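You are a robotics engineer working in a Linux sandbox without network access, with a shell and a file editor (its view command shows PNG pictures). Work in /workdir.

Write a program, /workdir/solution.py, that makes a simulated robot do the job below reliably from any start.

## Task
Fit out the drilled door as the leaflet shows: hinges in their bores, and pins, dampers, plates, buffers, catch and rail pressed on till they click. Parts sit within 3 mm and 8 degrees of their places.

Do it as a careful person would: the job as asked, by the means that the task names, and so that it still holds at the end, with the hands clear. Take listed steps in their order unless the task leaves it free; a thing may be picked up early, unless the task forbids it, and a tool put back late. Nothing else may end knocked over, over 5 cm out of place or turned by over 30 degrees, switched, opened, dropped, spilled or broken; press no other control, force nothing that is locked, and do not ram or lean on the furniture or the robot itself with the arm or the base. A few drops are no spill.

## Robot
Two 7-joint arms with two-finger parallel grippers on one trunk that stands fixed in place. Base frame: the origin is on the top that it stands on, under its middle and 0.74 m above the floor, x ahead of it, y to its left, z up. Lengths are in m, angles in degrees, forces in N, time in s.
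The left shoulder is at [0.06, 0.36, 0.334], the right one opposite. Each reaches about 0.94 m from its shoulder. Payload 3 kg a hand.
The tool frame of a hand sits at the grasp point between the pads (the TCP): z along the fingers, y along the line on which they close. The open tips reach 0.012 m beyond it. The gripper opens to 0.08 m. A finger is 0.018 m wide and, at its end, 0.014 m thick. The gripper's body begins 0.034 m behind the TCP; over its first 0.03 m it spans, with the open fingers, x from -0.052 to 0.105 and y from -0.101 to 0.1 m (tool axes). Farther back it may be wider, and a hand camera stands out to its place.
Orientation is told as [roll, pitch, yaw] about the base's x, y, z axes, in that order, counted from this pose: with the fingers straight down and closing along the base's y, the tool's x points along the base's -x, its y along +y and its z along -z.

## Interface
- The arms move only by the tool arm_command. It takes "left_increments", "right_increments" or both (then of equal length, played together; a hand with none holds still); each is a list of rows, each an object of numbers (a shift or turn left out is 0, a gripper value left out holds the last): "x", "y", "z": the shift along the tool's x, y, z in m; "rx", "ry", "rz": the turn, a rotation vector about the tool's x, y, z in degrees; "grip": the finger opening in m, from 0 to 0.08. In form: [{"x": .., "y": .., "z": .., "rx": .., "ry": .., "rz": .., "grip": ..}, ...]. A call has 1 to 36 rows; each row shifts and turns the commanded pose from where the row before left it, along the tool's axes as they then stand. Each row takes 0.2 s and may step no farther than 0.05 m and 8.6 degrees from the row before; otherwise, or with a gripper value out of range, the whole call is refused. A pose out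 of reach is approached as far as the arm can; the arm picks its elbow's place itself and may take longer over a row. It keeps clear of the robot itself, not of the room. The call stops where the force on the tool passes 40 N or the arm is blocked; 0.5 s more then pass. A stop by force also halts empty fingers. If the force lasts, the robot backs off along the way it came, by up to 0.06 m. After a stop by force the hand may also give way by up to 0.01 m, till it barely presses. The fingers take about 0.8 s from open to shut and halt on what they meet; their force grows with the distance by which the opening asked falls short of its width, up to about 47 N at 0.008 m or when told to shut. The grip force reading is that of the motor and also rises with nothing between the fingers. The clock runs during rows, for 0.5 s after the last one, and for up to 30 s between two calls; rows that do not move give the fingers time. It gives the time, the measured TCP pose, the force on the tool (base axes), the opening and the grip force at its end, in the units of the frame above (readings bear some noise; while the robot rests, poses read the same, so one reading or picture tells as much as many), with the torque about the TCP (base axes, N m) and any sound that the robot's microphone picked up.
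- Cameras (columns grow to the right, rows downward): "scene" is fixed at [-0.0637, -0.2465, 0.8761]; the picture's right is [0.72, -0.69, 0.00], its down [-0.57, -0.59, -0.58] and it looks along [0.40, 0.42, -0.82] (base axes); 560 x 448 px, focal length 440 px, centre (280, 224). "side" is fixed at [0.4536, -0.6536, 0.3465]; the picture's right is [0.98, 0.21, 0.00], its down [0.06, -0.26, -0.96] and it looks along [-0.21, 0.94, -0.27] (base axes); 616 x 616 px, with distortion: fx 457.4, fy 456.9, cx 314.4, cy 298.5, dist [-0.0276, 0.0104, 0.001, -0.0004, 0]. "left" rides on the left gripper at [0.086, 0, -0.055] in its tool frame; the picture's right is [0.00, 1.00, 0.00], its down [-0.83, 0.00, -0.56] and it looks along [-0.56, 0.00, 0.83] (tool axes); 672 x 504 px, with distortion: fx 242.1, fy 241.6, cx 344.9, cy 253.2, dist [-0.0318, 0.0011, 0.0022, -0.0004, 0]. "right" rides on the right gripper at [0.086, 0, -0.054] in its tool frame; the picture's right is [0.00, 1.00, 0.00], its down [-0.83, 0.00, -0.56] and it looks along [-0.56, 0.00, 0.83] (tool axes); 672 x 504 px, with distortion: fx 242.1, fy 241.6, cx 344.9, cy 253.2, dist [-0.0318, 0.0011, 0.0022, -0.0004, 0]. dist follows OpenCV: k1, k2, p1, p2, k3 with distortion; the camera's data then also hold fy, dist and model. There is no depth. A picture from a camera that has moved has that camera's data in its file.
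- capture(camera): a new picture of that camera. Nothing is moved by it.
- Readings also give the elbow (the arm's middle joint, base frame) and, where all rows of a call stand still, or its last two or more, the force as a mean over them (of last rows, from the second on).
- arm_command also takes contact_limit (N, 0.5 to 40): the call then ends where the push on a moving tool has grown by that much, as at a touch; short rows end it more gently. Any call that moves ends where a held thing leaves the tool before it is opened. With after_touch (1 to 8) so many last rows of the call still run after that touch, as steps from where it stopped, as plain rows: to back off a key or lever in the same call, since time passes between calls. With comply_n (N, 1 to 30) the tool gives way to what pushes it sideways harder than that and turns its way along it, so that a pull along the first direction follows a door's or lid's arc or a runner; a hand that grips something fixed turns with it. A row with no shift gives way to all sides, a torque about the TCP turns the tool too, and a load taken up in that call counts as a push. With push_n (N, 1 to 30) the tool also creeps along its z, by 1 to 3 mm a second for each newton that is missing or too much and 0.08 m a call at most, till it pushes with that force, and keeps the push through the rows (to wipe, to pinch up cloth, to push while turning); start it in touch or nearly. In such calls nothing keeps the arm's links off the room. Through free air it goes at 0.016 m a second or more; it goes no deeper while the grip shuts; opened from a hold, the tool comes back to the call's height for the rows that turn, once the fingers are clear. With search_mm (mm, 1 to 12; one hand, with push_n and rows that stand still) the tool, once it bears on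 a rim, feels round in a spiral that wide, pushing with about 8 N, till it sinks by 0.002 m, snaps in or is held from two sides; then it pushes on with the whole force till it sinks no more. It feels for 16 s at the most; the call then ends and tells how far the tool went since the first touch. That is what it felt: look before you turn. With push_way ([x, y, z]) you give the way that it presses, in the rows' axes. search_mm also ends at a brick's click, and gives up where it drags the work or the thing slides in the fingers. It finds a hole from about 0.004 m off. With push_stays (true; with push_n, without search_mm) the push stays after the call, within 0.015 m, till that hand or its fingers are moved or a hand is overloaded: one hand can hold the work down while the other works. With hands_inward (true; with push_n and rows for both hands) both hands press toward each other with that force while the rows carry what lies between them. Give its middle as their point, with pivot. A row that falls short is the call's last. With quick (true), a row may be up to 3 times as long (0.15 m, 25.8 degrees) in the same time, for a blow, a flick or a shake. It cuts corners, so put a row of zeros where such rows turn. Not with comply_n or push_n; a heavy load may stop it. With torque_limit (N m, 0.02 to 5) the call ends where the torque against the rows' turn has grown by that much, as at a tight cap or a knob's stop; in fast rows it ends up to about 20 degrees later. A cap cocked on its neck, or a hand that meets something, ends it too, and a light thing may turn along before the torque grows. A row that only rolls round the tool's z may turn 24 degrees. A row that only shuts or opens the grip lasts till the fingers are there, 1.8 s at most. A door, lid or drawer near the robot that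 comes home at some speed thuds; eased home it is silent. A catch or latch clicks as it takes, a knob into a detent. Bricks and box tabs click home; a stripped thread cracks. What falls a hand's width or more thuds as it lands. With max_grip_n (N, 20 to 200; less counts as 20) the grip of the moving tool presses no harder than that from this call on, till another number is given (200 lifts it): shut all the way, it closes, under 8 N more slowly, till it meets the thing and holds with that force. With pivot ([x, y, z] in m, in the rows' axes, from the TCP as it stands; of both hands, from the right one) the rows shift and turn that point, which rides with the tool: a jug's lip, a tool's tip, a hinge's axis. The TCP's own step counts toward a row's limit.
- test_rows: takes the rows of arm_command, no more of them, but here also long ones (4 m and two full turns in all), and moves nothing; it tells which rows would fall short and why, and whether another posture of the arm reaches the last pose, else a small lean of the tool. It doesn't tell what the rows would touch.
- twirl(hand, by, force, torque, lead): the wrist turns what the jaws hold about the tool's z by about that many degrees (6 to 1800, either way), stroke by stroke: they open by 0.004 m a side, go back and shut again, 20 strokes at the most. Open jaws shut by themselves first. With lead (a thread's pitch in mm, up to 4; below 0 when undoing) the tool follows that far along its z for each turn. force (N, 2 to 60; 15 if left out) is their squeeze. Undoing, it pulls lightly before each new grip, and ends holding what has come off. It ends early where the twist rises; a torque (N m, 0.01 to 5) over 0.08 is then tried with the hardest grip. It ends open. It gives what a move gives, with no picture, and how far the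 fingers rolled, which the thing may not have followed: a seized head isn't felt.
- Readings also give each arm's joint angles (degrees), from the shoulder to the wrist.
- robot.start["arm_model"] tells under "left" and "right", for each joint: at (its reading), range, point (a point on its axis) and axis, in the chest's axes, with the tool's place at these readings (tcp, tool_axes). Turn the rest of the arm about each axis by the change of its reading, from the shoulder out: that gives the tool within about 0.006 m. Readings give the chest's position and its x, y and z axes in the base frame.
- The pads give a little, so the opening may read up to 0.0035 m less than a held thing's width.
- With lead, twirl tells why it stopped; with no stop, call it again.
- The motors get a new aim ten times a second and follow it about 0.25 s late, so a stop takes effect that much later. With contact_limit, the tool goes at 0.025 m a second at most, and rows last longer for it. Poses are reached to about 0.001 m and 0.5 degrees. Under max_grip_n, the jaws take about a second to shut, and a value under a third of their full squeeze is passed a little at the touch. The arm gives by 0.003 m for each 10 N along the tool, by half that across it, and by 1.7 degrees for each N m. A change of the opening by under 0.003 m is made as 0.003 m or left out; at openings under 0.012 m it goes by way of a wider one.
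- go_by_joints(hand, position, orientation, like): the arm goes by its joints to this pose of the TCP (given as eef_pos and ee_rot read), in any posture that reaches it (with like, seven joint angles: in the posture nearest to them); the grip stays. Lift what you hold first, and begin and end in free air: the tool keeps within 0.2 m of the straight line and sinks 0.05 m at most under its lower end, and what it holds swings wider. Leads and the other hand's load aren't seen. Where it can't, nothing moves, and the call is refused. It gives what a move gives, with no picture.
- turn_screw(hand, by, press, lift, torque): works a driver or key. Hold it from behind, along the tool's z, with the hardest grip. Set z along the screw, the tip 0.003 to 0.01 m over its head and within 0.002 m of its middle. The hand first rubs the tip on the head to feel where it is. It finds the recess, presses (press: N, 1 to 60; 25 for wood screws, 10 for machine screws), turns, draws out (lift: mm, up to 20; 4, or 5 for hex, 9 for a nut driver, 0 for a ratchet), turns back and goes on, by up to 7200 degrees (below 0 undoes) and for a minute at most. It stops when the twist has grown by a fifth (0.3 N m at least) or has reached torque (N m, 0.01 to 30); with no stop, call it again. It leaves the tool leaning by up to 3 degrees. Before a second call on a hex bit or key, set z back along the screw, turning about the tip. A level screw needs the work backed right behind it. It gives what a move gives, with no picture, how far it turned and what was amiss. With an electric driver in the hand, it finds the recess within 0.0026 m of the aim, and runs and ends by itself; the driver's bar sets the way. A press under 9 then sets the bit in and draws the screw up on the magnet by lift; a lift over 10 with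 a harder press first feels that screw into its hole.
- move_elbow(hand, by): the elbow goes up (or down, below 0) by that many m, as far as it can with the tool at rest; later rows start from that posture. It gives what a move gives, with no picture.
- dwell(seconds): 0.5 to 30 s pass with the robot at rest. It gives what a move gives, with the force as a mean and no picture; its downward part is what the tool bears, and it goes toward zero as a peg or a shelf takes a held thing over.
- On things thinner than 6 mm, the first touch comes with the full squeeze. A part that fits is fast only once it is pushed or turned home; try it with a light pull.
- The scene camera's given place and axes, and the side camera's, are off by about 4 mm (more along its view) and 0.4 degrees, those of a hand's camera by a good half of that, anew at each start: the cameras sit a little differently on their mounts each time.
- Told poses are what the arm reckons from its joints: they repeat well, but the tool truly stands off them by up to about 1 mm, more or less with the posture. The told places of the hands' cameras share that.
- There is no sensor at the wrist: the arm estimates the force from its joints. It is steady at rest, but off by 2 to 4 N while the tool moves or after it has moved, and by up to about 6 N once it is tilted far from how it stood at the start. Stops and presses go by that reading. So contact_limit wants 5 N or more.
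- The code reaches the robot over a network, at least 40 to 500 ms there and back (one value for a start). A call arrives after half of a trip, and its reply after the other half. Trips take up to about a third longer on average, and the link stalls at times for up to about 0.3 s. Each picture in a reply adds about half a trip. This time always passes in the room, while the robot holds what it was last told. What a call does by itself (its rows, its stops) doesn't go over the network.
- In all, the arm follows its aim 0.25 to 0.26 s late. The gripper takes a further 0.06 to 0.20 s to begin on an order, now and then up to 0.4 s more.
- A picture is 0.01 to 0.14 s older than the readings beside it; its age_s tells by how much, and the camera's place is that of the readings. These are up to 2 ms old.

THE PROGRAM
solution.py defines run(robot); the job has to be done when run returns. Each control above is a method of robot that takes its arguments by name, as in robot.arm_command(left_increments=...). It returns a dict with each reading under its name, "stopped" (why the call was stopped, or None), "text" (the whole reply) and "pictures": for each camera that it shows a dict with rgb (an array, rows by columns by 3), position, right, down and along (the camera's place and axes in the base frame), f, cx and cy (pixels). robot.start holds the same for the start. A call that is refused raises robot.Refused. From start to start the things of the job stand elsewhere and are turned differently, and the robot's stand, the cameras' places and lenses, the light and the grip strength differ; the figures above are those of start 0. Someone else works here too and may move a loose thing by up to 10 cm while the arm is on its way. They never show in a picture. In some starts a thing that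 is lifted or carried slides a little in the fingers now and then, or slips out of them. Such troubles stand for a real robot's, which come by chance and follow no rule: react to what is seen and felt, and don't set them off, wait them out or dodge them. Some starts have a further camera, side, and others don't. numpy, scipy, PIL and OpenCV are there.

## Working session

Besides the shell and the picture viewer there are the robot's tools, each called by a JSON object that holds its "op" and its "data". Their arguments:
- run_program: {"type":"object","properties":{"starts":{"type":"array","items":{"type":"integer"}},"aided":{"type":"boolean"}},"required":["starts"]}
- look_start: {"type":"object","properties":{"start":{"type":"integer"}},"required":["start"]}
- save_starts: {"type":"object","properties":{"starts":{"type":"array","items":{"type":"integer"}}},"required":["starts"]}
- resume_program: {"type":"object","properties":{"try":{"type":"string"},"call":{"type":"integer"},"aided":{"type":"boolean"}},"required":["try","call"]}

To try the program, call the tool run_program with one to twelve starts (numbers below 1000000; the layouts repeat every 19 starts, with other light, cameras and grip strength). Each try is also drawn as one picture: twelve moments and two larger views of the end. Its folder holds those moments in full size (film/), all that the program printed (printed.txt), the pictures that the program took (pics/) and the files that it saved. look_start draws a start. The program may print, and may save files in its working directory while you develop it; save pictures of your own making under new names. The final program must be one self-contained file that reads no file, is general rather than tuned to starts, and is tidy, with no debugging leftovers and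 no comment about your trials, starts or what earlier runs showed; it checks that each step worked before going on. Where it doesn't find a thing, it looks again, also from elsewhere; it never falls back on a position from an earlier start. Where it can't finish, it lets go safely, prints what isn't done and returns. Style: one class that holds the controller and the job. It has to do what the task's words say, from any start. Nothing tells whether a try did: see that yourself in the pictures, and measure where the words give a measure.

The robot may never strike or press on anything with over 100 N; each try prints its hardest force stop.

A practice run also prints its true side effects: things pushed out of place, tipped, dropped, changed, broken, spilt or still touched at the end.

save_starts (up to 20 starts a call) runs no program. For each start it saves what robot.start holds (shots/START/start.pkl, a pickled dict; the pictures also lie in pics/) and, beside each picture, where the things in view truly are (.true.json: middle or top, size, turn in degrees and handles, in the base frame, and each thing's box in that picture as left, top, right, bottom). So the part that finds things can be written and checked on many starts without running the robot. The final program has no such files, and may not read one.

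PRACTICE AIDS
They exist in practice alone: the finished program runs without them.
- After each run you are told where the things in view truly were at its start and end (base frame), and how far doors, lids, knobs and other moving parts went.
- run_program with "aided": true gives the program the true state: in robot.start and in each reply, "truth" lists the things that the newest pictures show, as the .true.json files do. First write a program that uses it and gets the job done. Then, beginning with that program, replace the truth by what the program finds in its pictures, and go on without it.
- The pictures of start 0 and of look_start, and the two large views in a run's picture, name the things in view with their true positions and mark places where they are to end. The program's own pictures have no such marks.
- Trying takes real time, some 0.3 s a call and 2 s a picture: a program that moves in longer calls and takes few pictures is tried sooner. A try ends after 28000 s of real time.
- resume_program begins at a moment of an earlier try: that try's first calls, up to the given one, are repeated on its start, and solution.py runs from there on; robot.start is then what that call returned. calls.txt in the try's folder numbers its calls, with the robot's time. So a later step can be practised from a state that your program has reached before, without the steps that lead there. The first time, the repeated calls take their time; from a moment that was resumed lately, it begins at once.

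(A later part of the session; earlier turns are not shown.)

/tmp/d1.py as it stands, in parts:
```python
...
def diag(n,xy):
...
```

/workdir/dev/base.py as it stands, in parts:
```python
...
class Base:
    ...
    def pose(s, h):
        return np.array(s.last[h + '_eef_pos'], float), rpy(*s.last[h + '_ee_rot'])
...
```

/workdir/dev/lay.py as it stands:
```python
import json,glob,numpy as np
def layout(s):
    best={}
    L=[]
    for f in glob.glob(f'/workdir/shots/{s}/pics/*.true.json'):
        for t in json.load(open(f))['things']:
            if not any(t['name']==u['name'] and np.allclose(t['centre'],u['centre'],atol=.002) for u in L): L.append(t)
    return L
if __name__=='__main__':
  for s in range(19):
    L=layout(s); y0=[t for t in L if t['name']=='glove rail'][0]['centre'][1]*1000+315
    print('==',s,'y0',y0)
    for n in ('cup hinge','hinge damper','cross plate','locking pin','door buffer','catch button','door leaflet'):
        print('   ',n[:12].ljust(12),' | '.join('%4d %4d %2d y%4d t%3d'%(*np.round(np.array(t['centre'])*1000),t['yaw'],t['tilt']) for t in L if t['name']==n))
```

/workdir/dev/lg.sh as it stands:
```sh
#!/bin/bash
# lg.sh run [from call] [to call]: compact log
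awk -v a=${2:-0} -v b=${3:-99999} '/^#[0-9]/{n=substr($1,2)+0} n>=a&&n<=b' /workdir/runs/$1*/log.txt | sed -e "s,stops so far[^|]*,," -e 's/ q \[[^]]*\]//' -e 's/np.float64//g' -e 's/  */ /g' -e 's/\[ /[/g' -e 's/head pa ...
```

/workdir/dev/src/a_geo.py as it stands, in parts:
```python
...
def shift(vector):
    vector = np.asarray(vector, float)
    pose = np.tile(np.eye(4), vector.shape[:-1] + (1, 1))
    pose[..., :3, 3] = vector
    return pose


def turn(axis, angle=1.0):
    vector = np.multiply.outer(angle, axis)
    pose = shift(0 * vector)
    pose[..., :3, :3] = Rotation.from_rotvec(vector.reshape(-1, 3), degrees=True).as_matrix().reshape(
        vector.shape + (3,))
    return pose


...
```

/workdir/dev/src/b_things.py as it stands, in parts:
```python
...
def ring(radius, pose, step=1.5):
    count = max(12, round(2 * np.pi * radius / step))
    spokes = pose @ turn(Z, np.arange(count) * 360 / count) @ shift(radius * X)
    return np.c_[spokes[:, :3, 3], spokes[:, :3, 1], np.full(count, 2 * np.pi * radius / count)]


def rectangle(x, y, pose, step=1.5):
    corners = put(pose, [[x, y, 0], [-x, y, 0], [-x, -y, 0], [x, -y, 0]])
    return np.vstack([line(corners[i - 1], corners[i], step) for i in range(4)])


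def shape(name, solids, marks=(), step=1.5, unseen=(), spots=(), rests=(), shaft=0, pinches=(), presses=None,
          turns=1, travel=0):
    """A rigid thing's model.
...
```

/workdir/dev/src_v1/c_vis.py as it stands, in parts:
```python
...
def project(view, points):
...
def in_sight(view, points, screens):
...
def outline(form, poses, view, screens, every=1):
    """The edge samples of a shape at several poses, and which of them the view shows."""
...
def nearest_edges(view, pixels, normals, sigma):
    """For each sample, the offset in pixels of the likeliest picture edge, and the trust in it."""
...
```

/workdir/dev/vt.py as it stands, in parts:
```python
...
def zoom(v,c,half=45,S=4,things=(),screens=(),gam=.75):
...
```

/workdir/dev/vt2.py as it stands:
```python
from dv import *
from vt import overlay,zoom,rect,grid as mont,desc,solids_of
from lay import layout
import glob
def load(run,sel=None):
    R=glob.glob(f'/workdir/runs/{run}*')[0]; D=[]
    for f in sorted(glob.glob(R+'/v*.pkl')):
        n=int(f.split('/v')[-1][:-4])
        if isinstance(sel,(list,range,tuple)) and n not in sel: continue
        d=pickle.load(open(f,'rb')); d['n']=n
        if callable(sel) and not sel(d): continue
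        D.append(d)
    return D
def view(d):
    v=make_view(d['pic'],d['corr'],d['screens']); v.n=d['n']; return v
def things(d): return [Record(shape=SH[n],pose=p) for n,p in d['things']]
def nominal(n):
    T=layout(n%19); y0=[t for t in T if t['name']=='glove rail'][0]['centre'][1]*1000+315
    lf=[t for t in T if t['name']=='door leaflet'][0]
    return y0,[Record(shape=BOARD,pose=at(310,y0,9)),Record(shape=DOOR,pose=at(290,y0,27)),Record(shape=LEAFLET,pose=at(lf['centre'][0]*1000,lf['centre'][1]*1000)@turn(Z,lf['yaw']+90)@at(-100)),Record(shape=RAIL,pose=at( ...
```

```bash
cd /workdir; grep -n -E "inspect plate|TRUTH plate" runs/014_start*/log.txt runs/01[0-3]*/log.txt | cut -c1-230; cat > dev/t7.py <<'E'
from vt2 import *
ims=[]
for d in load('014_start4',[164,165,166,167,168,169,170,171]):
    v=view(d)
    c=np.array([251,319,21.]) if d['n']<168 else None
    if c is None:
        c=put(d['load'][1],PLATE.middle) if d['load'] else np.array([367,10,214.])
    ims.append(zoom(v,c,36,6))
mont(ims,4)
E
cd dev; python t7.py
```

```text
runs/014_start11/log.txt:892:    inspect plate [(95, 'plate', np.float64(1.0)), (89, 'plate', np.float64(-1.0)), (47, 'damper', np.float64(-1.0)), (42, 'damper', np.float64(-1.0))] [229.8 572.1  20.5]
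runs/014_start11/log.txt:893:    TRUTH plate [229. 573.  21.] yaw 50.0 tilt 0 mine-true [ 0.8 -0.9 -0.5] my tilt 0 yaw 49
runs/014_start11/log.txt:921:    TRUTH plate [389. 298. 111.] yaw -90.0 tilt 1 mine-true [ 1.  -0.9 -0.1] my tilt 1 yaw -89
runs/014_start11/log.txt:933:    TRUTH plate [390. 301.  71.] yaw -90.0 tilt 2 mine-true [-0.7 -0.6 -0.2] my tilt 0 yaw -90
runs/014_start11/log.txt:945:    inspect plate [(74, 'plate', np.float64(1.0)), (65, 'plate', np.float64(-1.0)), (34, 'damper', np.float64(-1.0)), (29, 'damper', np.float64(-1.0))] [222.7 481.6  20. ]
runs/014_start11/log.txt:946:    TRUTH plate [222. 482.  21.] yaw 107.0 tilt 0 mine-true [ 0.7 -0.4 -1. ] my tilt 0 yaw -253
runs/014_start11/log.txt:987:    TRUTH plate [390.  91. 112.] yaw -90.0 tilt 0 mine-true [ 1.1 -2.  -0.1] my tilt 3 yaw -89
runs/014_start11/log.txt:1000:    TRUTH plate [389.  90.  71.] yaw -89.0 tilt 1 mine-true [ 0.8 -0.1  0.1] my tilt 0 yaw -90
runs/014_start4/log.txt:1122:    inspect plate [(112, 'plate', np.float64(-1.0)), (106, 'plate', np.float64(1.0)), (57, 'damper', np.float64(-1.0)), (39, 'plate', np.float64(1.0))] [251.6 318.3  21.2]
runs/014_start4/log.txt:1123:    TRUTH plate [251. 319.  21.] yaw -18.0 tilt 0 mine-true [ 0.6 -0.7  0.2] my tilt 180 yaw -18
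runs/014_start4/log.txt:1178:    TRUTH plate [392. 149. 110.] yaw 90.0 tilt 179 mine-true [-0.9 -0.3  0.1] my tilt 1 yaw -91
runs/014_start4/log.txt:1191:    TRUTH plate [390. 150.  71.] yaw 90.0 tilt 179 mine-true [-1.5 -0.6 -0. ] my tilt 0 yaw -90
runs/014_start4/log.txt:1220:    inspect plate [(109, 'plate', np.float64(-1.0)), (107, 'plate', np.float64(1.0)), (64, 'plate', np.float64(1.0)), (64, 'plate', np.float64(-1.0))] [319.6 424.7  21.9]
runs/014_start4/log.txt:1221:    TRUTH plate [319. 426.  21.] yaw 159.0 tilt 0 mine-true [ 0.6 -1.3  0.9] my tilt 180 yaw -200
runs/014_start4/log.txt:1272:    TRUTH plate [389. -61. 112.] yaw 90.0 tilt 179 mine-true [-0.4  0.6  0. ] my tilt 1 yaw -90
runs/014_start4/log.txt:1283:    TRUTH plate [390. -60.  71.] yaw 90.0 tilt 178 mine-true [-1.7 -0.3 -0.2] my tilt 0 yaw -90
```

View /workdir/pics/a.png

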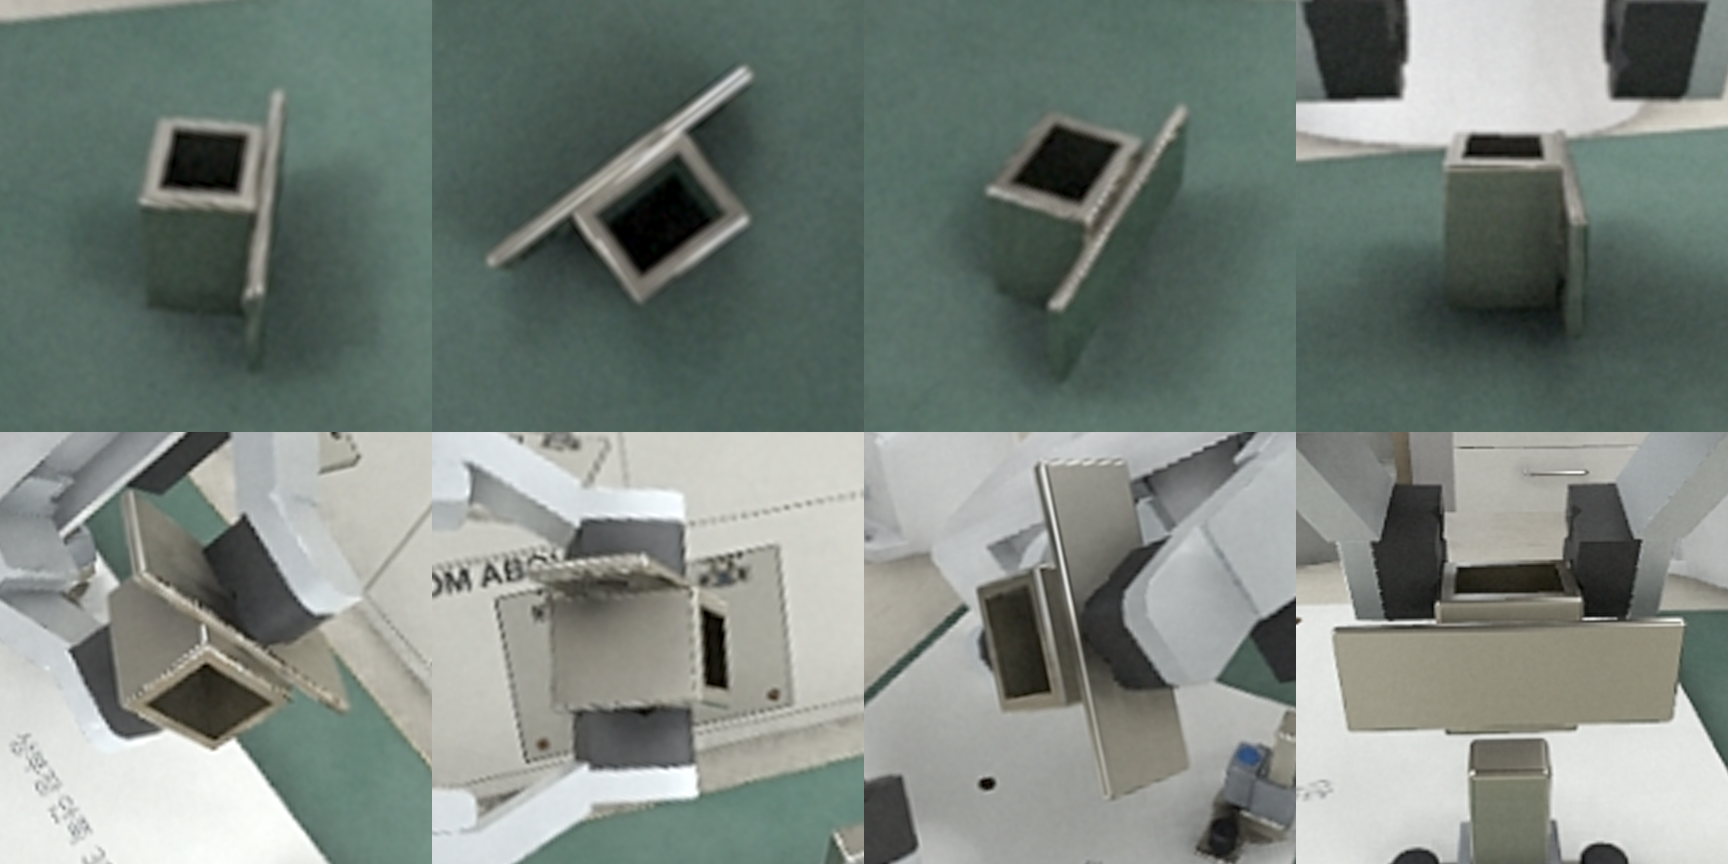

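```bash
cd /workdir/dev; python - <<'E'
from lay import *
for s in range(19):
    L=layout(s)
    print(s,' | '.join('%4d %4d %2d y%4d t%3d'%(*np.round(np.array(t['centre'])*1000),t['yaw'],t['tilt'])+str(np.round(np.array(t['size'])*1000)) for t in L if t['name']=='cross plate'),'  ||',' | '.join('%4d %4d %2d y%4d t%3d'%(*np.round(np.array(t['centre'])*1000),t['yaw'],t['tilt'])+str(np.round(np.array(t['size'])*1000)) for t in L if t['name']=='catch button'))
for t in layout(0): print(t['name'],t['size'], {k:v for k,v in t.items() if k not in('name','size','centre','box')})
E
```

```text
0  236  440 21 y -90 t  0[52. 21. 24.] |  130  549 10 y 106 t 90[52. 21. 24.]   ||  271 -171 20 y-100 t  0[18. 18. 22.]
1  236  440 21 y -90 t  0[52. 21. 24.] |  115  614 12 y 144 t  0[52. 21. 24.]   ||  101 -179  9 y  95 t 90[18. 18. 22.]
2  242  279 21 y  21 t  0[52. 21. 24.] |  460  281 21 y  61 t  0[52. 21. 24.]   ||  332 -397 11 y  89 t  0[18. 18. 22.]
3  236  140 21 y -90 t  0[52. 21. 24.] |  221  245 21 y-166 t  0[52. 21. 24.]   ||  367 -494 11 y   9 t  0[18. 18. 22.]
4  250  319 21 y -18 t  0[52. 21. 24.] |  319  426 21 y 159 t  0[52. 21. 24.]   ||  218 -314 20 y 174 t  0[18. 18. 22.]
5  236  440 21 y -90 t  0[52. 21. 24.] |  447  569 21 y -76 t  0[52. 21. 24.]   ||  326 -200 11 y 151 t  0[18. 18. 22.]
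6  236  340 21 y -90 t  0[52. 21. 24.] |  226  488 17 y -75 t 19[52. 21. 24.]   ||  188 -253 20 y 134 t  0[18. 18. 22.]
7  236  290 21 y -90 t  0[52. 21. 24.] |  278  361 21 y -23 t  0[52. 21. 24.]   ||  398 -312 20 y-179 t  0[18. 18. 22.]
8  236  340 21 y -90 t  0[52. 21. 24.] |  210  454 21 y-123 t  0[52. 21. 24.]   ||  351 -307 11 y  56 t  0[18. 18. 22.]
9  236  440 21 y -90 t  0[52. 21. 24.] |  353  669 12 y  48 t  0[52. 21. 24.]   ||  420 -165 20 y 161 t  0[18. 18. 22.]
10  236  340 21 y -90 t  0[52. 21. 24.] |  400  365 21 y-127 t  0[52. 21. 24.]   ||  439  -93 20 y 108 t  0[18. 18. 22.]
11  222  482 21 y 107 t  0[52. 21. 24.] |  229  573 21 y  50 t  0[52. 21. 24.]   ||  156 -178 20 y -30 t  0[18. 18. 22.]
12  236  340 21 y -90 t  0[52. 21. 24.] |  409  365 21 y  23 t  0[52. 21. 24.]   ||  478 -176 11 y -46 t  0[18. 18. 22.]
13  236  440 21 y -90 t  0[52. 21. 24.] |  485  618 12 y 167 t  0[52. 21. 24.]   ||  148 -143 11 y  52 t  0[18. 18. 22.]
14  236  340 21 y -90 t  0[52. 21. 24.] |  461  378 21 y -87 t  0[52. 21. 24.]   ||  200 -281 20 y  34 t  0[18. 18. 22.]
15  222  383 21 y 121 t  0[52. 21. 24.] |  245  476 21 y-137 t  0[52. 21. 24.]   ||  261 -278 20 y -55 t  0[18. 18. 22.]
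16  236  340 21 y -90 t  0[52. 21. 24.] |  264  449 21 y 127 t  0[52. 21. 24.]   ||  127 -249 11 y  18 t  0[18. 18. 22.]
17  236  340 21 y -90 t  0[52. 21. 24.] |  147  486 10 y  32 t 90[52. 21. 24.]   ||  231 -291 11 y-132 t  0[18. 18. 22.]
18  236  340 21 y -90 t  0[52. 21. 24.] |  209  432 21 y -52 t  0[52. 21. 24.]   ||  429 -239 20 y -27 t  0[18. 18. 22.]
cup hinge [0.066, 0.034, 0.07] {'yaw': 27.0, 'tilt': 92, 'foot_top_z': [-0.002, 0.035]}
cup hinge [0.066, 0.034, 0.07] {'yaw': -90.0, 'tilt': 0, 'foot_top_z': [0.009, 0.079]}
hinge damper [0.022, 0.031, 0.022] {'yaw': -39.0, 'tilt': 23, 'foot_top_z': [0.0, 0.035]}
cross plate [0.052, 0.021, 0.024] {'yaw': -90.0, 'tilt': 0, 'foot_top_z': [0.009, 0.033]}
hinge damper [0.022, 0.031, 0.022] {'yaw': 163.0, 'tilt': 0, 'foot_top_z': [0.009, 0.031]}
cross plate [0.052, 0.021, 0.024] {'yaw': 106.0, 'tilt': 90, 'foot_top_z': [0.0, 0.021]}
locking pin [0.012, 0.012, 0.022] {'yaw': 60.0, 'tilt': 90, 'foot_top_z': [0.008, 0.022]}
locking pin [0.012, 0.012, 0.022] {'yaw': 76.0, 'tilt': 90, 'foot_top_z': [0.008, 0.022]}
locking pin [0.012, 0.012, 0.022] {'yaw': -90.0, 'tilt': 0, 'foot_top_z': [0.013, 0.035]}
locking pin [0.012, 0.012, 0.022] {'yaw': 136.0, 'tilt': 90, 'foot_top_z': [0.008, 0.022]}
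door buffer [0.014, 0.014, 0.02] {'yaw': 79.0, 'tilt': 90, 'foot_top_z': [0.008, 0.025]}
door buffer [0.014, 0.014, 0.02] {'yaw': -121.0, 'tilt': 90, 'foot_top_z': [0.0, 0.014]}
catch button [0.018, 0.018, 0.022] {'yaw': -100.0, 'tilt': 0, 'foot_top_z': [0.009, 0.031]}
glove rail [0.164, 0.012, 0.051] {'yaw': 0.0, 'tilt': 0, 'foot_top_z': [0.014, 0.065]}
door leaflet [0.42, 0.193, 0.265] {'yaw': -90.0, 'tilt': 0, 'foot_top_z': [0.0, 0.265]}
green kit board [0.76, 0.31, 0.025] {'yaw': -90.0, 'tilt': 0, 'foot_top_z': [0.0, 0.025]}
```

```bash
cd /workdir/dev; python - <<'E'
from vt2 import *
for run in ('014_start4','014_start11'):
  for d in load(run):
    if any(t['name']=='cross plate' for t in d['truth'] or ()):
        v=view(d)
        o=[(np.array(t['centre'])*1000,t['tilt']) for t in d['truth'] if t['name']=='cross plate']
        o=[(round(norm(c-v.pose[:3,3])),t) for c,t in o if norm(c-v.pose[:3,3])<130 and in_sight(v,c[None],())[0]]
        if o: print(run[4:],d['n'],d['tag'][-28:],o)
E
```

```text
start4 167 fetch/take/approach [(130, 0)]
start4 170 hand_over/take/approach [(128, 105)]
start4 171 insert/hold_over/sight_door [(99, 179)]
start4 172 insert/sight_door [(119, 179)]
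start4 177 fetch/take/approach [(121, 0)]
start4 180 hand_over/take/approach [(126, 102)]
start4 181 insert/hold_over/sight_door [(99, 179)]
start4 182 insert/sight_door [(120, 178)]
start4 190 fetch/inspect/close_views [(124, 179)]
start4 209 fetch/inspect/close_views [(110, 178)]
start4 211 fetch/take/approach [(82, 178)]
start11 106 fetch/take/approach [(120, 0)]
start11 126 fetch/take/approach [(130, 0)]
start11 127 insert/hold_over/sight_door [(108, 1)]
start11 128 insert/sight_door [(125, 2)]
start11 133 insert/hold_over/sight_door [(111, 0)]
start11 136 insert/sight_door [(129, 1)]
start11 158 fetch/inspect/close_views [(123, 2)]
start11 160 fetch/inspect/close_views [(66, 1)]
```

```bash
cd /workdir/dev; cat > t7.py <<'E'
from vt2 import *
ims=[]
for run,sel in (('014_start4',[171,172,181,182,211,180]),('014_start11',[127,128,133,136,160,158])):
  for d in load(run,sel):
    v=view(d)
    c=min((np.array(t['centre'])*1000 for t in d['truth'] if t['name']=='cross plate'),key=lambda c:norm(c-v.pose[:3,3]))
    ims.append(zoom(v,c,34,6))
mont(ims,4)
E
python t7.py
```

```text
(no output)
```

View /workdir/pics/a.png

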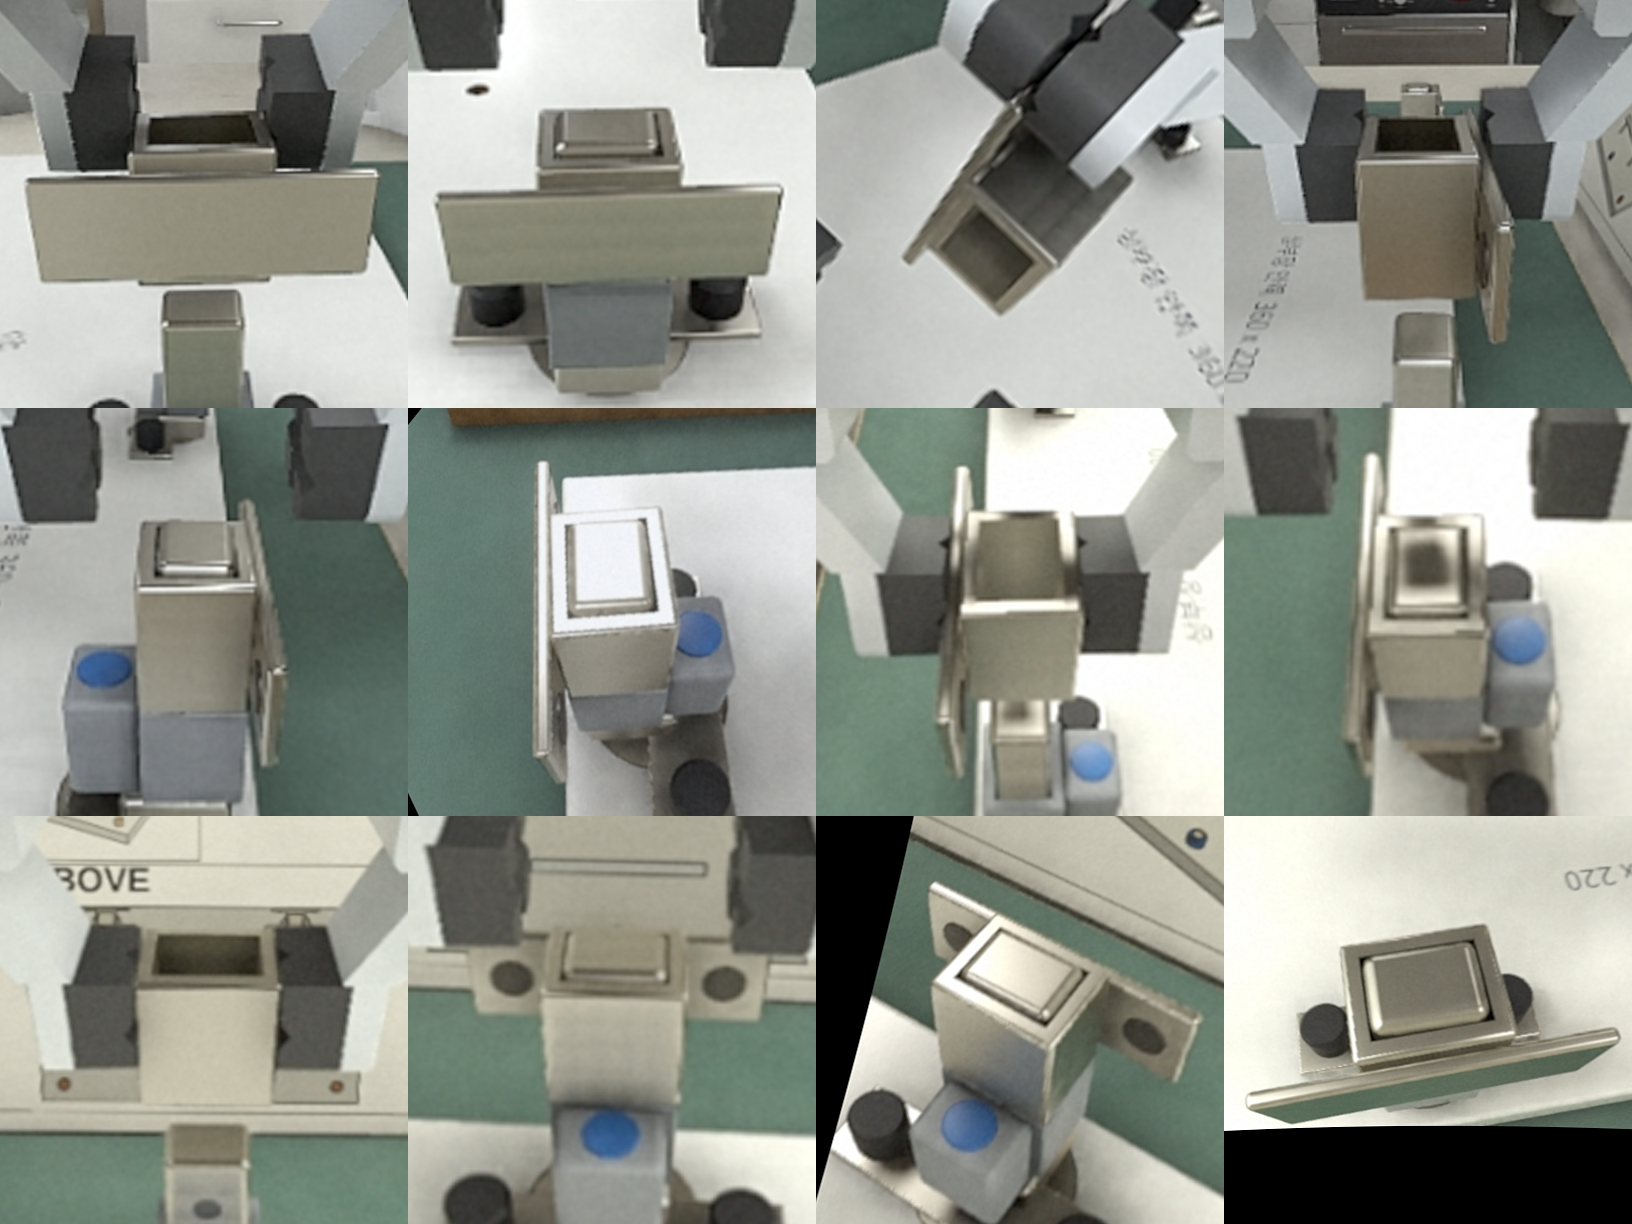

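```bash
cd /workdir/dev; cat > pf.py <<'E'
"""joint fit of shape parameters and per-group poses"""
from vt2 import *
def pfit(build,p0,groups,sig=(2,1.5,1.2,1,1,.8,.8,.8,.8),verbose=True):
    p=np.array(list(p0.values()),float); names=list(p0); n=len(p)
    for sigma in sig:
        f=build(**dict(zip(names,p))); H=np.eye(n)*.5; g=np.zeros(n)
        for G in groups:
            G['pose'],m,vis=fit(f,G['pose'],G['views'],G.get('screens',()),(2,2,2,2,2,2),(sigma,sigma))
            pose=G['pose']; R=[];W=[];O=[]
            for v in G['views']:
                P,px,N,L=(a[0] for a in outline(f,pose[None],v,G.get('screens',()))); k=L>0
                if not k.any(): continue
                off,tr=nearest_edges(v,px[k],N[k],sigma)
                slope=10*((project(v,P[k]+np.eye(3)[:,None]/10)-px[k])*N[k]).sum(2).T
                cols=[]
                for i in range(n):
                    q=p.copy(); q[i]+=1e-3
                    P2=outline(build(**dict(zip(names,q))),pose[None],v,())[0][0]
                    cols.append(((P2[k]-P[k])*slope).sum(1)*1e3 if len(P2)==len(P) else np.zeros(k.sum()))
                R.append(np.c_[slope,np.radians(np.cross(P[k]-put(pose,f.middle),slope)),np.array(cols).T]); W.append(tr); O.append(off)
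            R,W,O=np.vstack(R),np.concatenate(W),np.concatenate(O)
            M=R.T@(R*W[:,None]); b=R.T@(W*O); A=np.linalg.inv(M[:6,:6]+np.eye(6)*.2)
            H+=M[6:,6:]-M[6:,:6]@A@M[:6,6:]; g+=b[6:]-M[6:,:6]@A@b[:6]; G['m']=m/vis
        p+=np.linalg.solve(H,g)
    print({k:round(float(x),2) for k,x in zip(names,p)},'sd',np.sqrt(np.diag(np.linalg.inv(H))).round(2).tolist()); print([round(G['m'],2) for G in groups])
    return build(**dict(zip(names,p)))
E
cat > t8.py <<'E'
from pf import *
def build(z0,z1,hl,x1,hy,hz,hr,sx,sy,ix,iy):
    return shape("plate",[box(-sx,sx,-sy,sy,0,24),box(sx,x1,-hl,hl,z0,z1)],[rectangle(ix,iy,at(z=z)) for z in(0,24)]+[ring(hr,at(sx,y,hz)@turn(Y,90)) for y in(hy,-hy)])
G=[]
for run,sels in (('014_start4',[[164,165,166,167],[171],[172],[174,175,176,177],[181],[182],[211]]),('014_start11',[[127],[128],[133],[136],[160],[158],[123,124,125,126]])):
  for sel in sels:
    D=load(run,sel); d=D[-1]; V=[view(x) for x in D]; v=V[-1]
    t=min((t for t in d['truth'] if t['name']=='cross plate'),key=lambda t:norm(np.array(t['centre'])*1000-v.pose[:3,3]))
    T=shift(np.array(t['centre'])*1000)@turn(Z,t['yaw']+90)@(turn(Y,180) if t['tilt']>170 else np.eye(4))@shift(-PLATE.middle)
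    T=fit(PLATE,T,V,(),(3,3,3,3,3,3),(4,3,2,2))[0]
    G.append(dict(pose=T,views=V))
f=pfit(build,dict(z0=6.1,z1=22.1,hl=26.1,x1=11.76,hy=18.5,hz=14,hr=3,sx=8.76,sy=10.76,ix=6.16,iy=8.16),G)
mont([zoom(g['views'][-1],put(g['pose'],f.middle),32,6,[(f,g['pose'])]) for g in G],5)
E
python t8.py
```

```text
{'z0': 4.23, 'z1': 21.05, 'hl': 25.98, 'x1': 11.31, 'hy': 18.75, 'hz': 12.47, 'hr': 3.94, 'sx': 8.79, 'sy': 10.96, 'ix': 6.17, 'iy': 8.26} sd [0.08, 0.06, 0.06, 0.03, 0.1, 0.13, 0.07, 0.02, 0.03, 0.03, 0.04]
[np.float64(0.55), np.float64(0.59), np.float64(0.65), np.float64(0.59), np.float64(0.53), np.float64(0.5), np.float64(0.45), np.float64(0.42), np.float64(0.56), np.float64(0.61), np.float64(0.58), np.float64(0.47), np.float64(0.62), np.float64(0.54)]
```

View /workdir/pics/a.png

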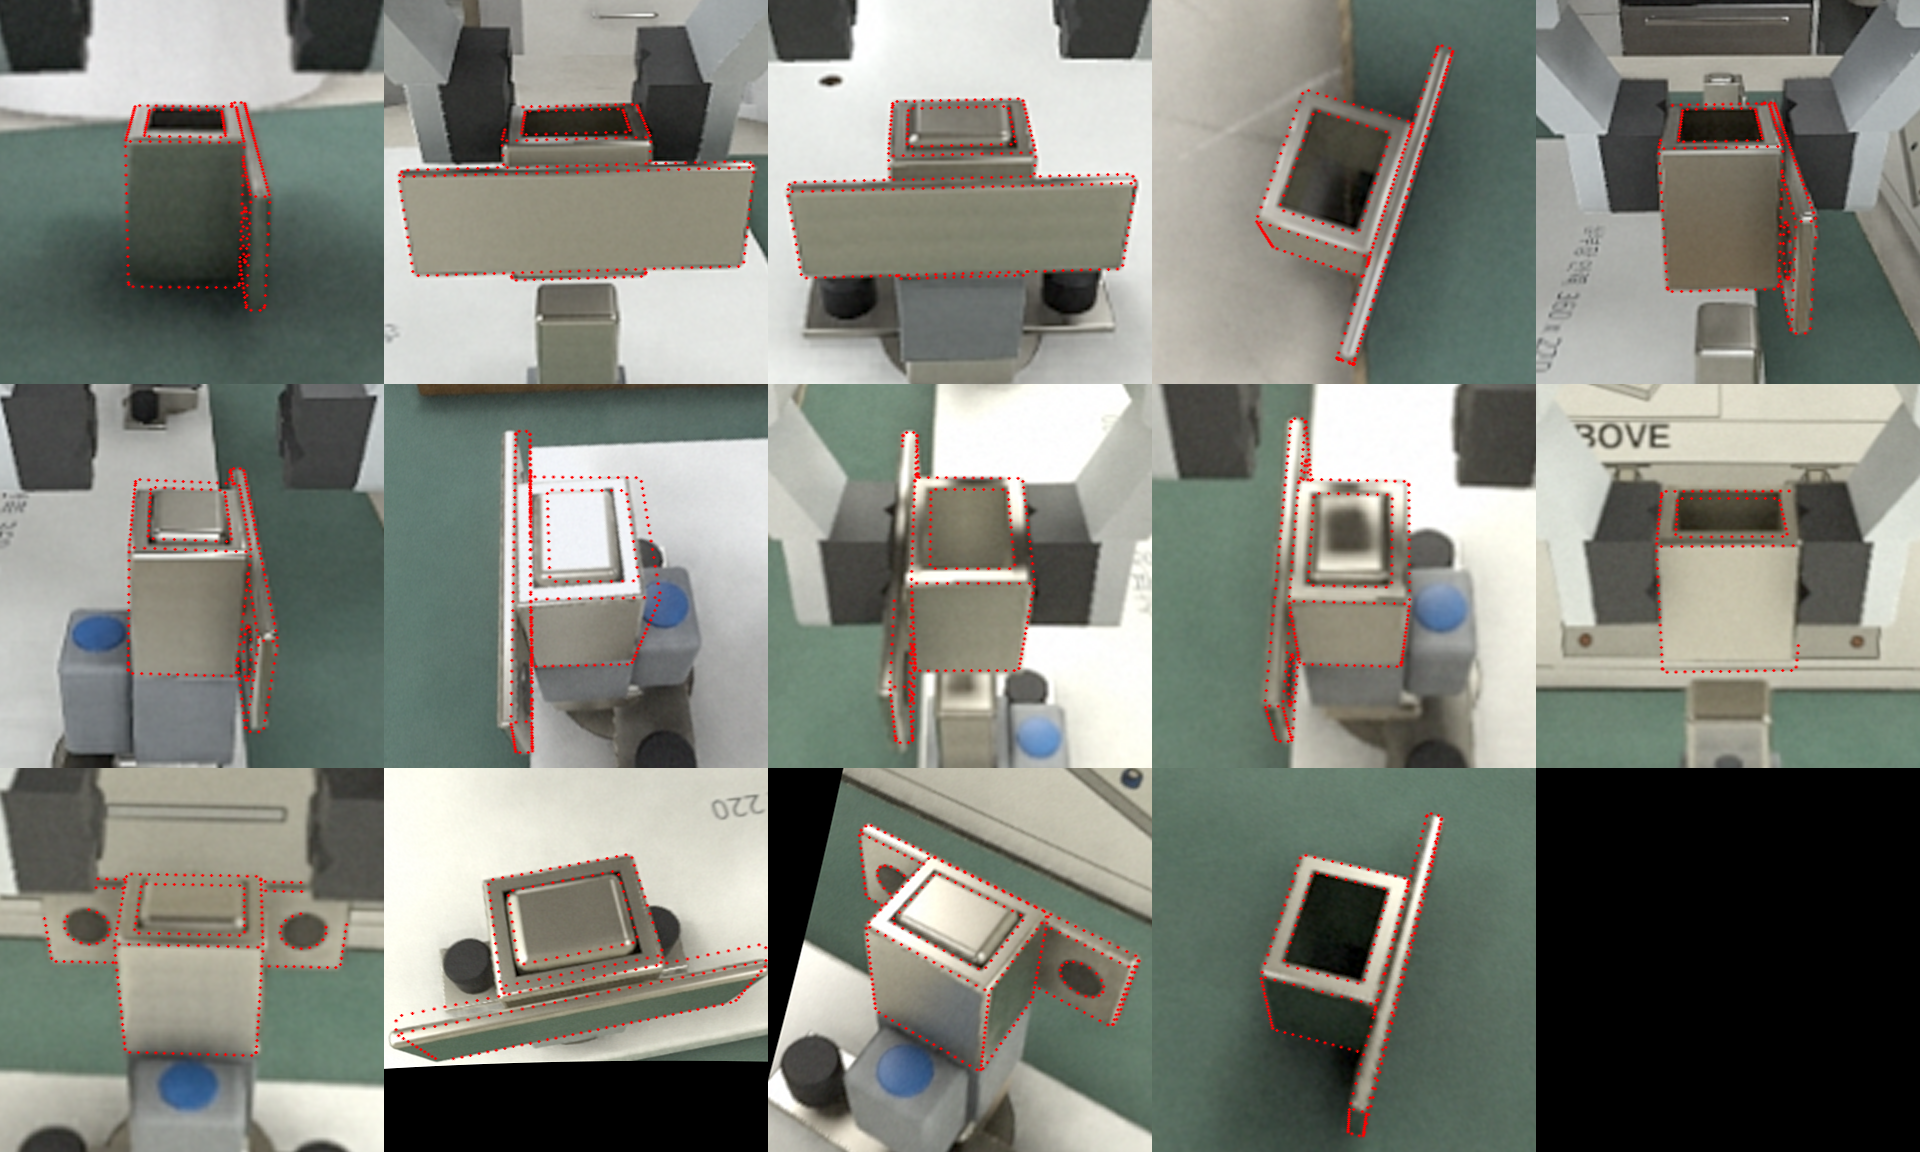

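```bash
cd /workdir; W=200 dev/lg.sh 014_start4 1171 1340 | grep -v -E "J err|CHECKPOINT" | cut -c1-200 | head -120
```

```text
#1171 t2398 L [-0.1 0.1 -41.1] x3 -> [204.1 -110.9 115.2] [0.1 -0.2 164.9] F [-1.7 0.4 -0.3] gap 0.0 
#1172 t2399 L [0 0 0] x1 [80.0] -> [204.1 -110.9 114.8] [0.1 -0.2 164.9] F [-1.6 0.3 -0.3] gap 79.5 
 view 215 fetch/inspect/close_views
 view 216 fetch/inspect/close_views
 view 217 fetch/inspect/close_views
 inspect catch [(50, 'catch', (1.0)), (6, 'catch', (-0.0)), (4, 'catch', (-1.0)), (-13, 'catch', (-0.0))] [220. -314.9 20.3]
 TRUTH catch [219. -314. 20.] yaw 174.0 tilt 0 mine-true [1. -0.9 0.3] my tilt 0 yaw -90
 plans catch [('r', 'F', 5.5), ('r', 'M', 20.8)]
#1184 t2424 R [0 0 0] x1 [25.0] -> [335.3 -635.3 381.1] [0.1 0.1 -44.9] F [-0.7 1.1 0. ] gap 24.8 
#1190 t2438 R [10.2 -0.1 36.5] x3 -> [225.6 -304.6 67.4] [-0.2 -15.2 -119.9] F [-0.7 0.9 1.5] gap 24.8 
 view 218 fetch/take/approach
 refit catch [0. 0. 0.] [-0. 0. 0.] 0 0
 SETBACK the catch has been moved
#1192 t2440 R [-16.9 -12.3 -35.4] x3 -> [210.9 -304.7 106.8] [0. -15.1 -119.8] F [-1.2 -0.4 0.8] gap 24.8 
 view 219 fetch/inspect/close_views
 view 220 fetch/inspect/close_views
 view 221 fetch/inspect/close_views
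 inspect catch [(42, 'catch', (1.0)), (-9, 'plate', (0.2)), (-11, 'catch', (-1.0)), (-13, 'catch', (0.1))] [220.2 -314.8 20.7]
 TRUTH catch [219. -314. 20.] yaw 174.0 tilt 0 mine-true [1.2 -0.8 0.7] my tilt 0 yaw -90
 plans catch [('r', 'F', 5.8), ('r', 'M', 21.1)]
#1214 t2489 R [0 0 0] x1 [25.0] -> [336. -635.3 381.2] [0. -0.1 -45. ] F [-0.7 -0.2 0.9] gap 24.8 
#1219 t2499 R [10.2 0.1 35.8] x3 -> [225.6 -304.9 68.3] [-0.5 -15.2 -119.8] F [0.3 2.1 0.2] gap 24.8 
 view 222 fetch/take/approach
 refit catch [0. 0. 0.] [0. 0. -0.] 0.0 8.9
 SETBACK the catch has been moved
#1221 t2501 R [-6.4 -13.6 -37.4] x3 -> [216.2 -295.1 106.8] [-0.4 -15.2 -119.7] F [-0.3 1.2 1.5] gap 24.8 
 view 223 fetch/inspect/close_views
 view 224 fetch/inspect/close_views
 view 225 fetch/inspect/close_views
 inspect catch [(47, 'catch', (1.0)), (8, 'catch', (0.0)), (0, 'catch', (-1.0)), (-11, 'plate', (-0.0))] [219.9 -314.9 20.3]
 TRUTH catch [219. -314. 20.] yaw 174.0 tilt 0 mine-true [0.9 -0.9 0.3] my tilt 0 yaw -90
 plans catch [('r', 'F', 5.8), ('r', 'M', 21.0)]
#1239 t2541 R [0 0 0] x1 [25.0] -> [335.4 -634.9 381.1] [0. -0.1 -45.1] F [-1.6 0.9 -0.2] gap 24.8 
#1244 t2551 R [9.7 0.1 36.5] x3 -> [224.8 -305.2 67.9] [-0.6 -15.3 -119.7] F [-0.8 0.2 2.1] gap 24.8 
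 view 226 fetch/take/approach
 refit catch [0. -0. 0.] [0. 0. -0.] 0.0 4.46
 SETBACK the catch has been moved
#1246 t2553 R [-12.4 -0.5 -45.4] x4 -> [225.9 -305.3 115.7] [-0.5 -15.2 -119.6] F [-2. 0. 1.1] gap 24.8 
#1247 t2554 R [0 0 0] x1 [80.0] -> [225.2 -304.9 115.4] [-0.6 -15.2 -119.7] F [-1.8 0.3 1.4] gap 79.5 
 view 227 fetch/inspect/close_views
 view 228 fetch/inspect/close_views
 view 229 fetch/inspect/close_views
 inspect catch [(37, 'catch', (1.0)), (-2, 'catch', (-1.0)), (-8, 'plate', (0.0)), (-9, 'plate', (-0.0))] [217.8 -314.7 20.1]
 TRUTH catch [219. -314. 20.] yaw 174.0 tilt 0 mine-true [-1.2 -0.7 0.1] my tilt 0 yaw -90
 plans catch [('r', 'F', 5.9), ('r', 'M', 21.2)]
#1256 t2577 R [0 0 0] x1 [25.0] -> [283.5 -260.2 106.6] [0.1 18.9 21.6] F [-2.6 1.5 1.3] gap 25.5 
#- go_by_joints REFUSED it found no way there; nothing moved {'hand': 'right', 'position': [0.23, -0.315, 0.104], 'orientation': [0.0, -0.001, -150.054], 'like': [-82.603, 12.755, 112.041, 168.567, 14
#- go_by_joints REFUSED it found no way there; nothing moved {'hand': 'right', 'position': [0.23, -0.315, 0.104], 'orientation': [0.0, -0.001, -150.054], 'like': [-82.603, 12.755, 112.041, 168.567, 14
 SETBACK no free way for the right arm
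 view 230 fetch/survey_table/survey
 view 231 fetch/survey_table/survey
 view 232 fetch/survey_table/survey
 view 233 fetch/survey_table/survey
 view 234 fetch/survey_table/survey
 view 235 fetch/survey_table/survey
 view 236 fetch/survey_table/survey
 refit board [-2. 0.3 -0. ] [-0. -0. 0.2] 5163.96 7194.58
 refit door [-2.2 0.2 0. ] [-0. -0. 0.1] 3146.03 4198.2
 refit leaflet [-2.2 2.2 -0. ] [0. 0. -0.1] 2719.04 5896.13
#1287 t2649 R [0 0 0] x1 [80.0] -> [335.6 -636.1 381.1] [0.1 0. -45.1] F [-0.6 0.9 -0.5] gap 79.9 
 view 237 fetch/survey_table/survey
 view 238 fetch/survey_table/survey
 view 239 fetch/survey_table/survey
 view 240 fetch/survey_table/survey
 view 241 fetch/survey_table/survey
 view 242 fetch/survey_table/survey
 view 243 fetch/survey_table/survey
 refit board [-2.1 0.2 0. ] [-0. -0. 0.3] 11992.96 16636.96
 refit door [-2. 0.3 -0. ] [-0. 0. 0.4] 3333.93 4845.11
 refit leaflet [-0.7 0.3 -0. ] [-0. -0. 0.7] 3343.23 6274.16
 found rail [310.4 -270.8 39.5] 0
 found catch [218.3 -314.8 20.9] 61.3
 found pin [49.2 1.8 6.8] 19.74
 SETBACK no catch within reach
 view 244 fetch/inspect/close_views
 view 245 fetch/inspect/close_views
 view 246 fetch/inspect/close_views
 inspect catch [(50, 'catch', (1.0)), (0, 'catch', (-1.0)), (-7, 'catch', (-0.1)), (-8, 'catch', (0.0))] [219.6 -314.7 20.8]
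 TRUTH catch [219. -314. 20.] yaw 174.0 tilt 0 mine-true [0.6 -0.7 0.8] my tilt 0 yaw -90
 plans catch [('r', 'F', 6.7), ('r', 'M', 20.8)]
#1323 t2745 R [0 0 0] x1 [25.0] -> [335.5 -635.6 381.2] [0.2 0.1 -45. ] F [-1.5 0.5 -0.2] gap 25.2 
#1328 t2755 R [22.8 -0.3 32. ] x3 -> [227.4 -306.6 69.1] [-0.1 -15.1 -134.9] F [0.2 -0.6 1.3] gap 25.2 
 view 247 fetch/take/approach
 refit catch [-0.8 0.8 -0.1] [-0.1 0.1 -0. ] 45.48 85.97
#1330 t2757 R [0.1 -0.9 21.1] x2 -> [223.3 -309.8 48.2] [-0.1 -15.1 -135.2] F [-1.5 1.3 0.7] gap 25.2 
#1331 t2759 R [-0.3 -0.2 13.6] x7 {cl: 6} -> [221.1 -311.8 36.2] [-0.1 -15.1 -135.1] F [-0.6 0.9 -0.2] gap 25.2 
 reached [0.6 0.1 -1.2] [0.1 -0. 0.1]
#1332 t2760 R [0 0 0] x1 [0.0] -> [221.2 -311.8 35.7] [-0.1 -15.1 -135.1] F [-0.9 1.6 -0.5] gap 16.3 
#1333 t2762 R [-7.8 -0.1 -29. ] x7 -> [221. -312.1 65.4] [-0.1 -15. -135.1] F [-0.8 2.1 1.7] gap 16.3 
 SETBACK no free way for the right arm
 SETBACK no free way for the right arm
 SETBACK no free way for the right arm
 SETBACK no free way for the right arm
 SETBACK no free way for the right arm
 SETBACK no free way for the right arm
 SETBACK no free way for the right arm
 SETBACK no free way for the right arm
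 SETBACK the hands cannot meet
 SETBACK the hands cannot meet
 SETBACK the hands cannot meet
 SETBACK the hands cannot meet
 SETBACK no free way for the right arm
 SETBACK no free way for the right arm
 SETBACK no free way for the right arm
#1334 t2795 R [16.9 0.1 63.2] x14 {cl: 6} -> [221. -312.5 34.8] [-0.1 -15. -135.1] F [-1.2 2.4 1.2] gap 16.6 | row 8 (right hand): TOUCH
#1335 t2796 R [0 0 0] x1 [24.1] -> [221. -312.5 34.7] [-0.1 -15. -135.1] F [-1.2 2.1 0.6] gap 24.4 
#1336 t2797 R [0. -0. -35.] x3 -> [227.2 -305.5 69.1] [0.2 -15. -135. ] F [-1. -0.4 0.4] gap 24.4 
#1337 t2798 R [-22.5 0.1 -32.2] x2 -> [217.5 -315.3 105.7] [0.2 -14.9 -134.9] F [0.1 -0.2 0.6] gap 24.4 
```

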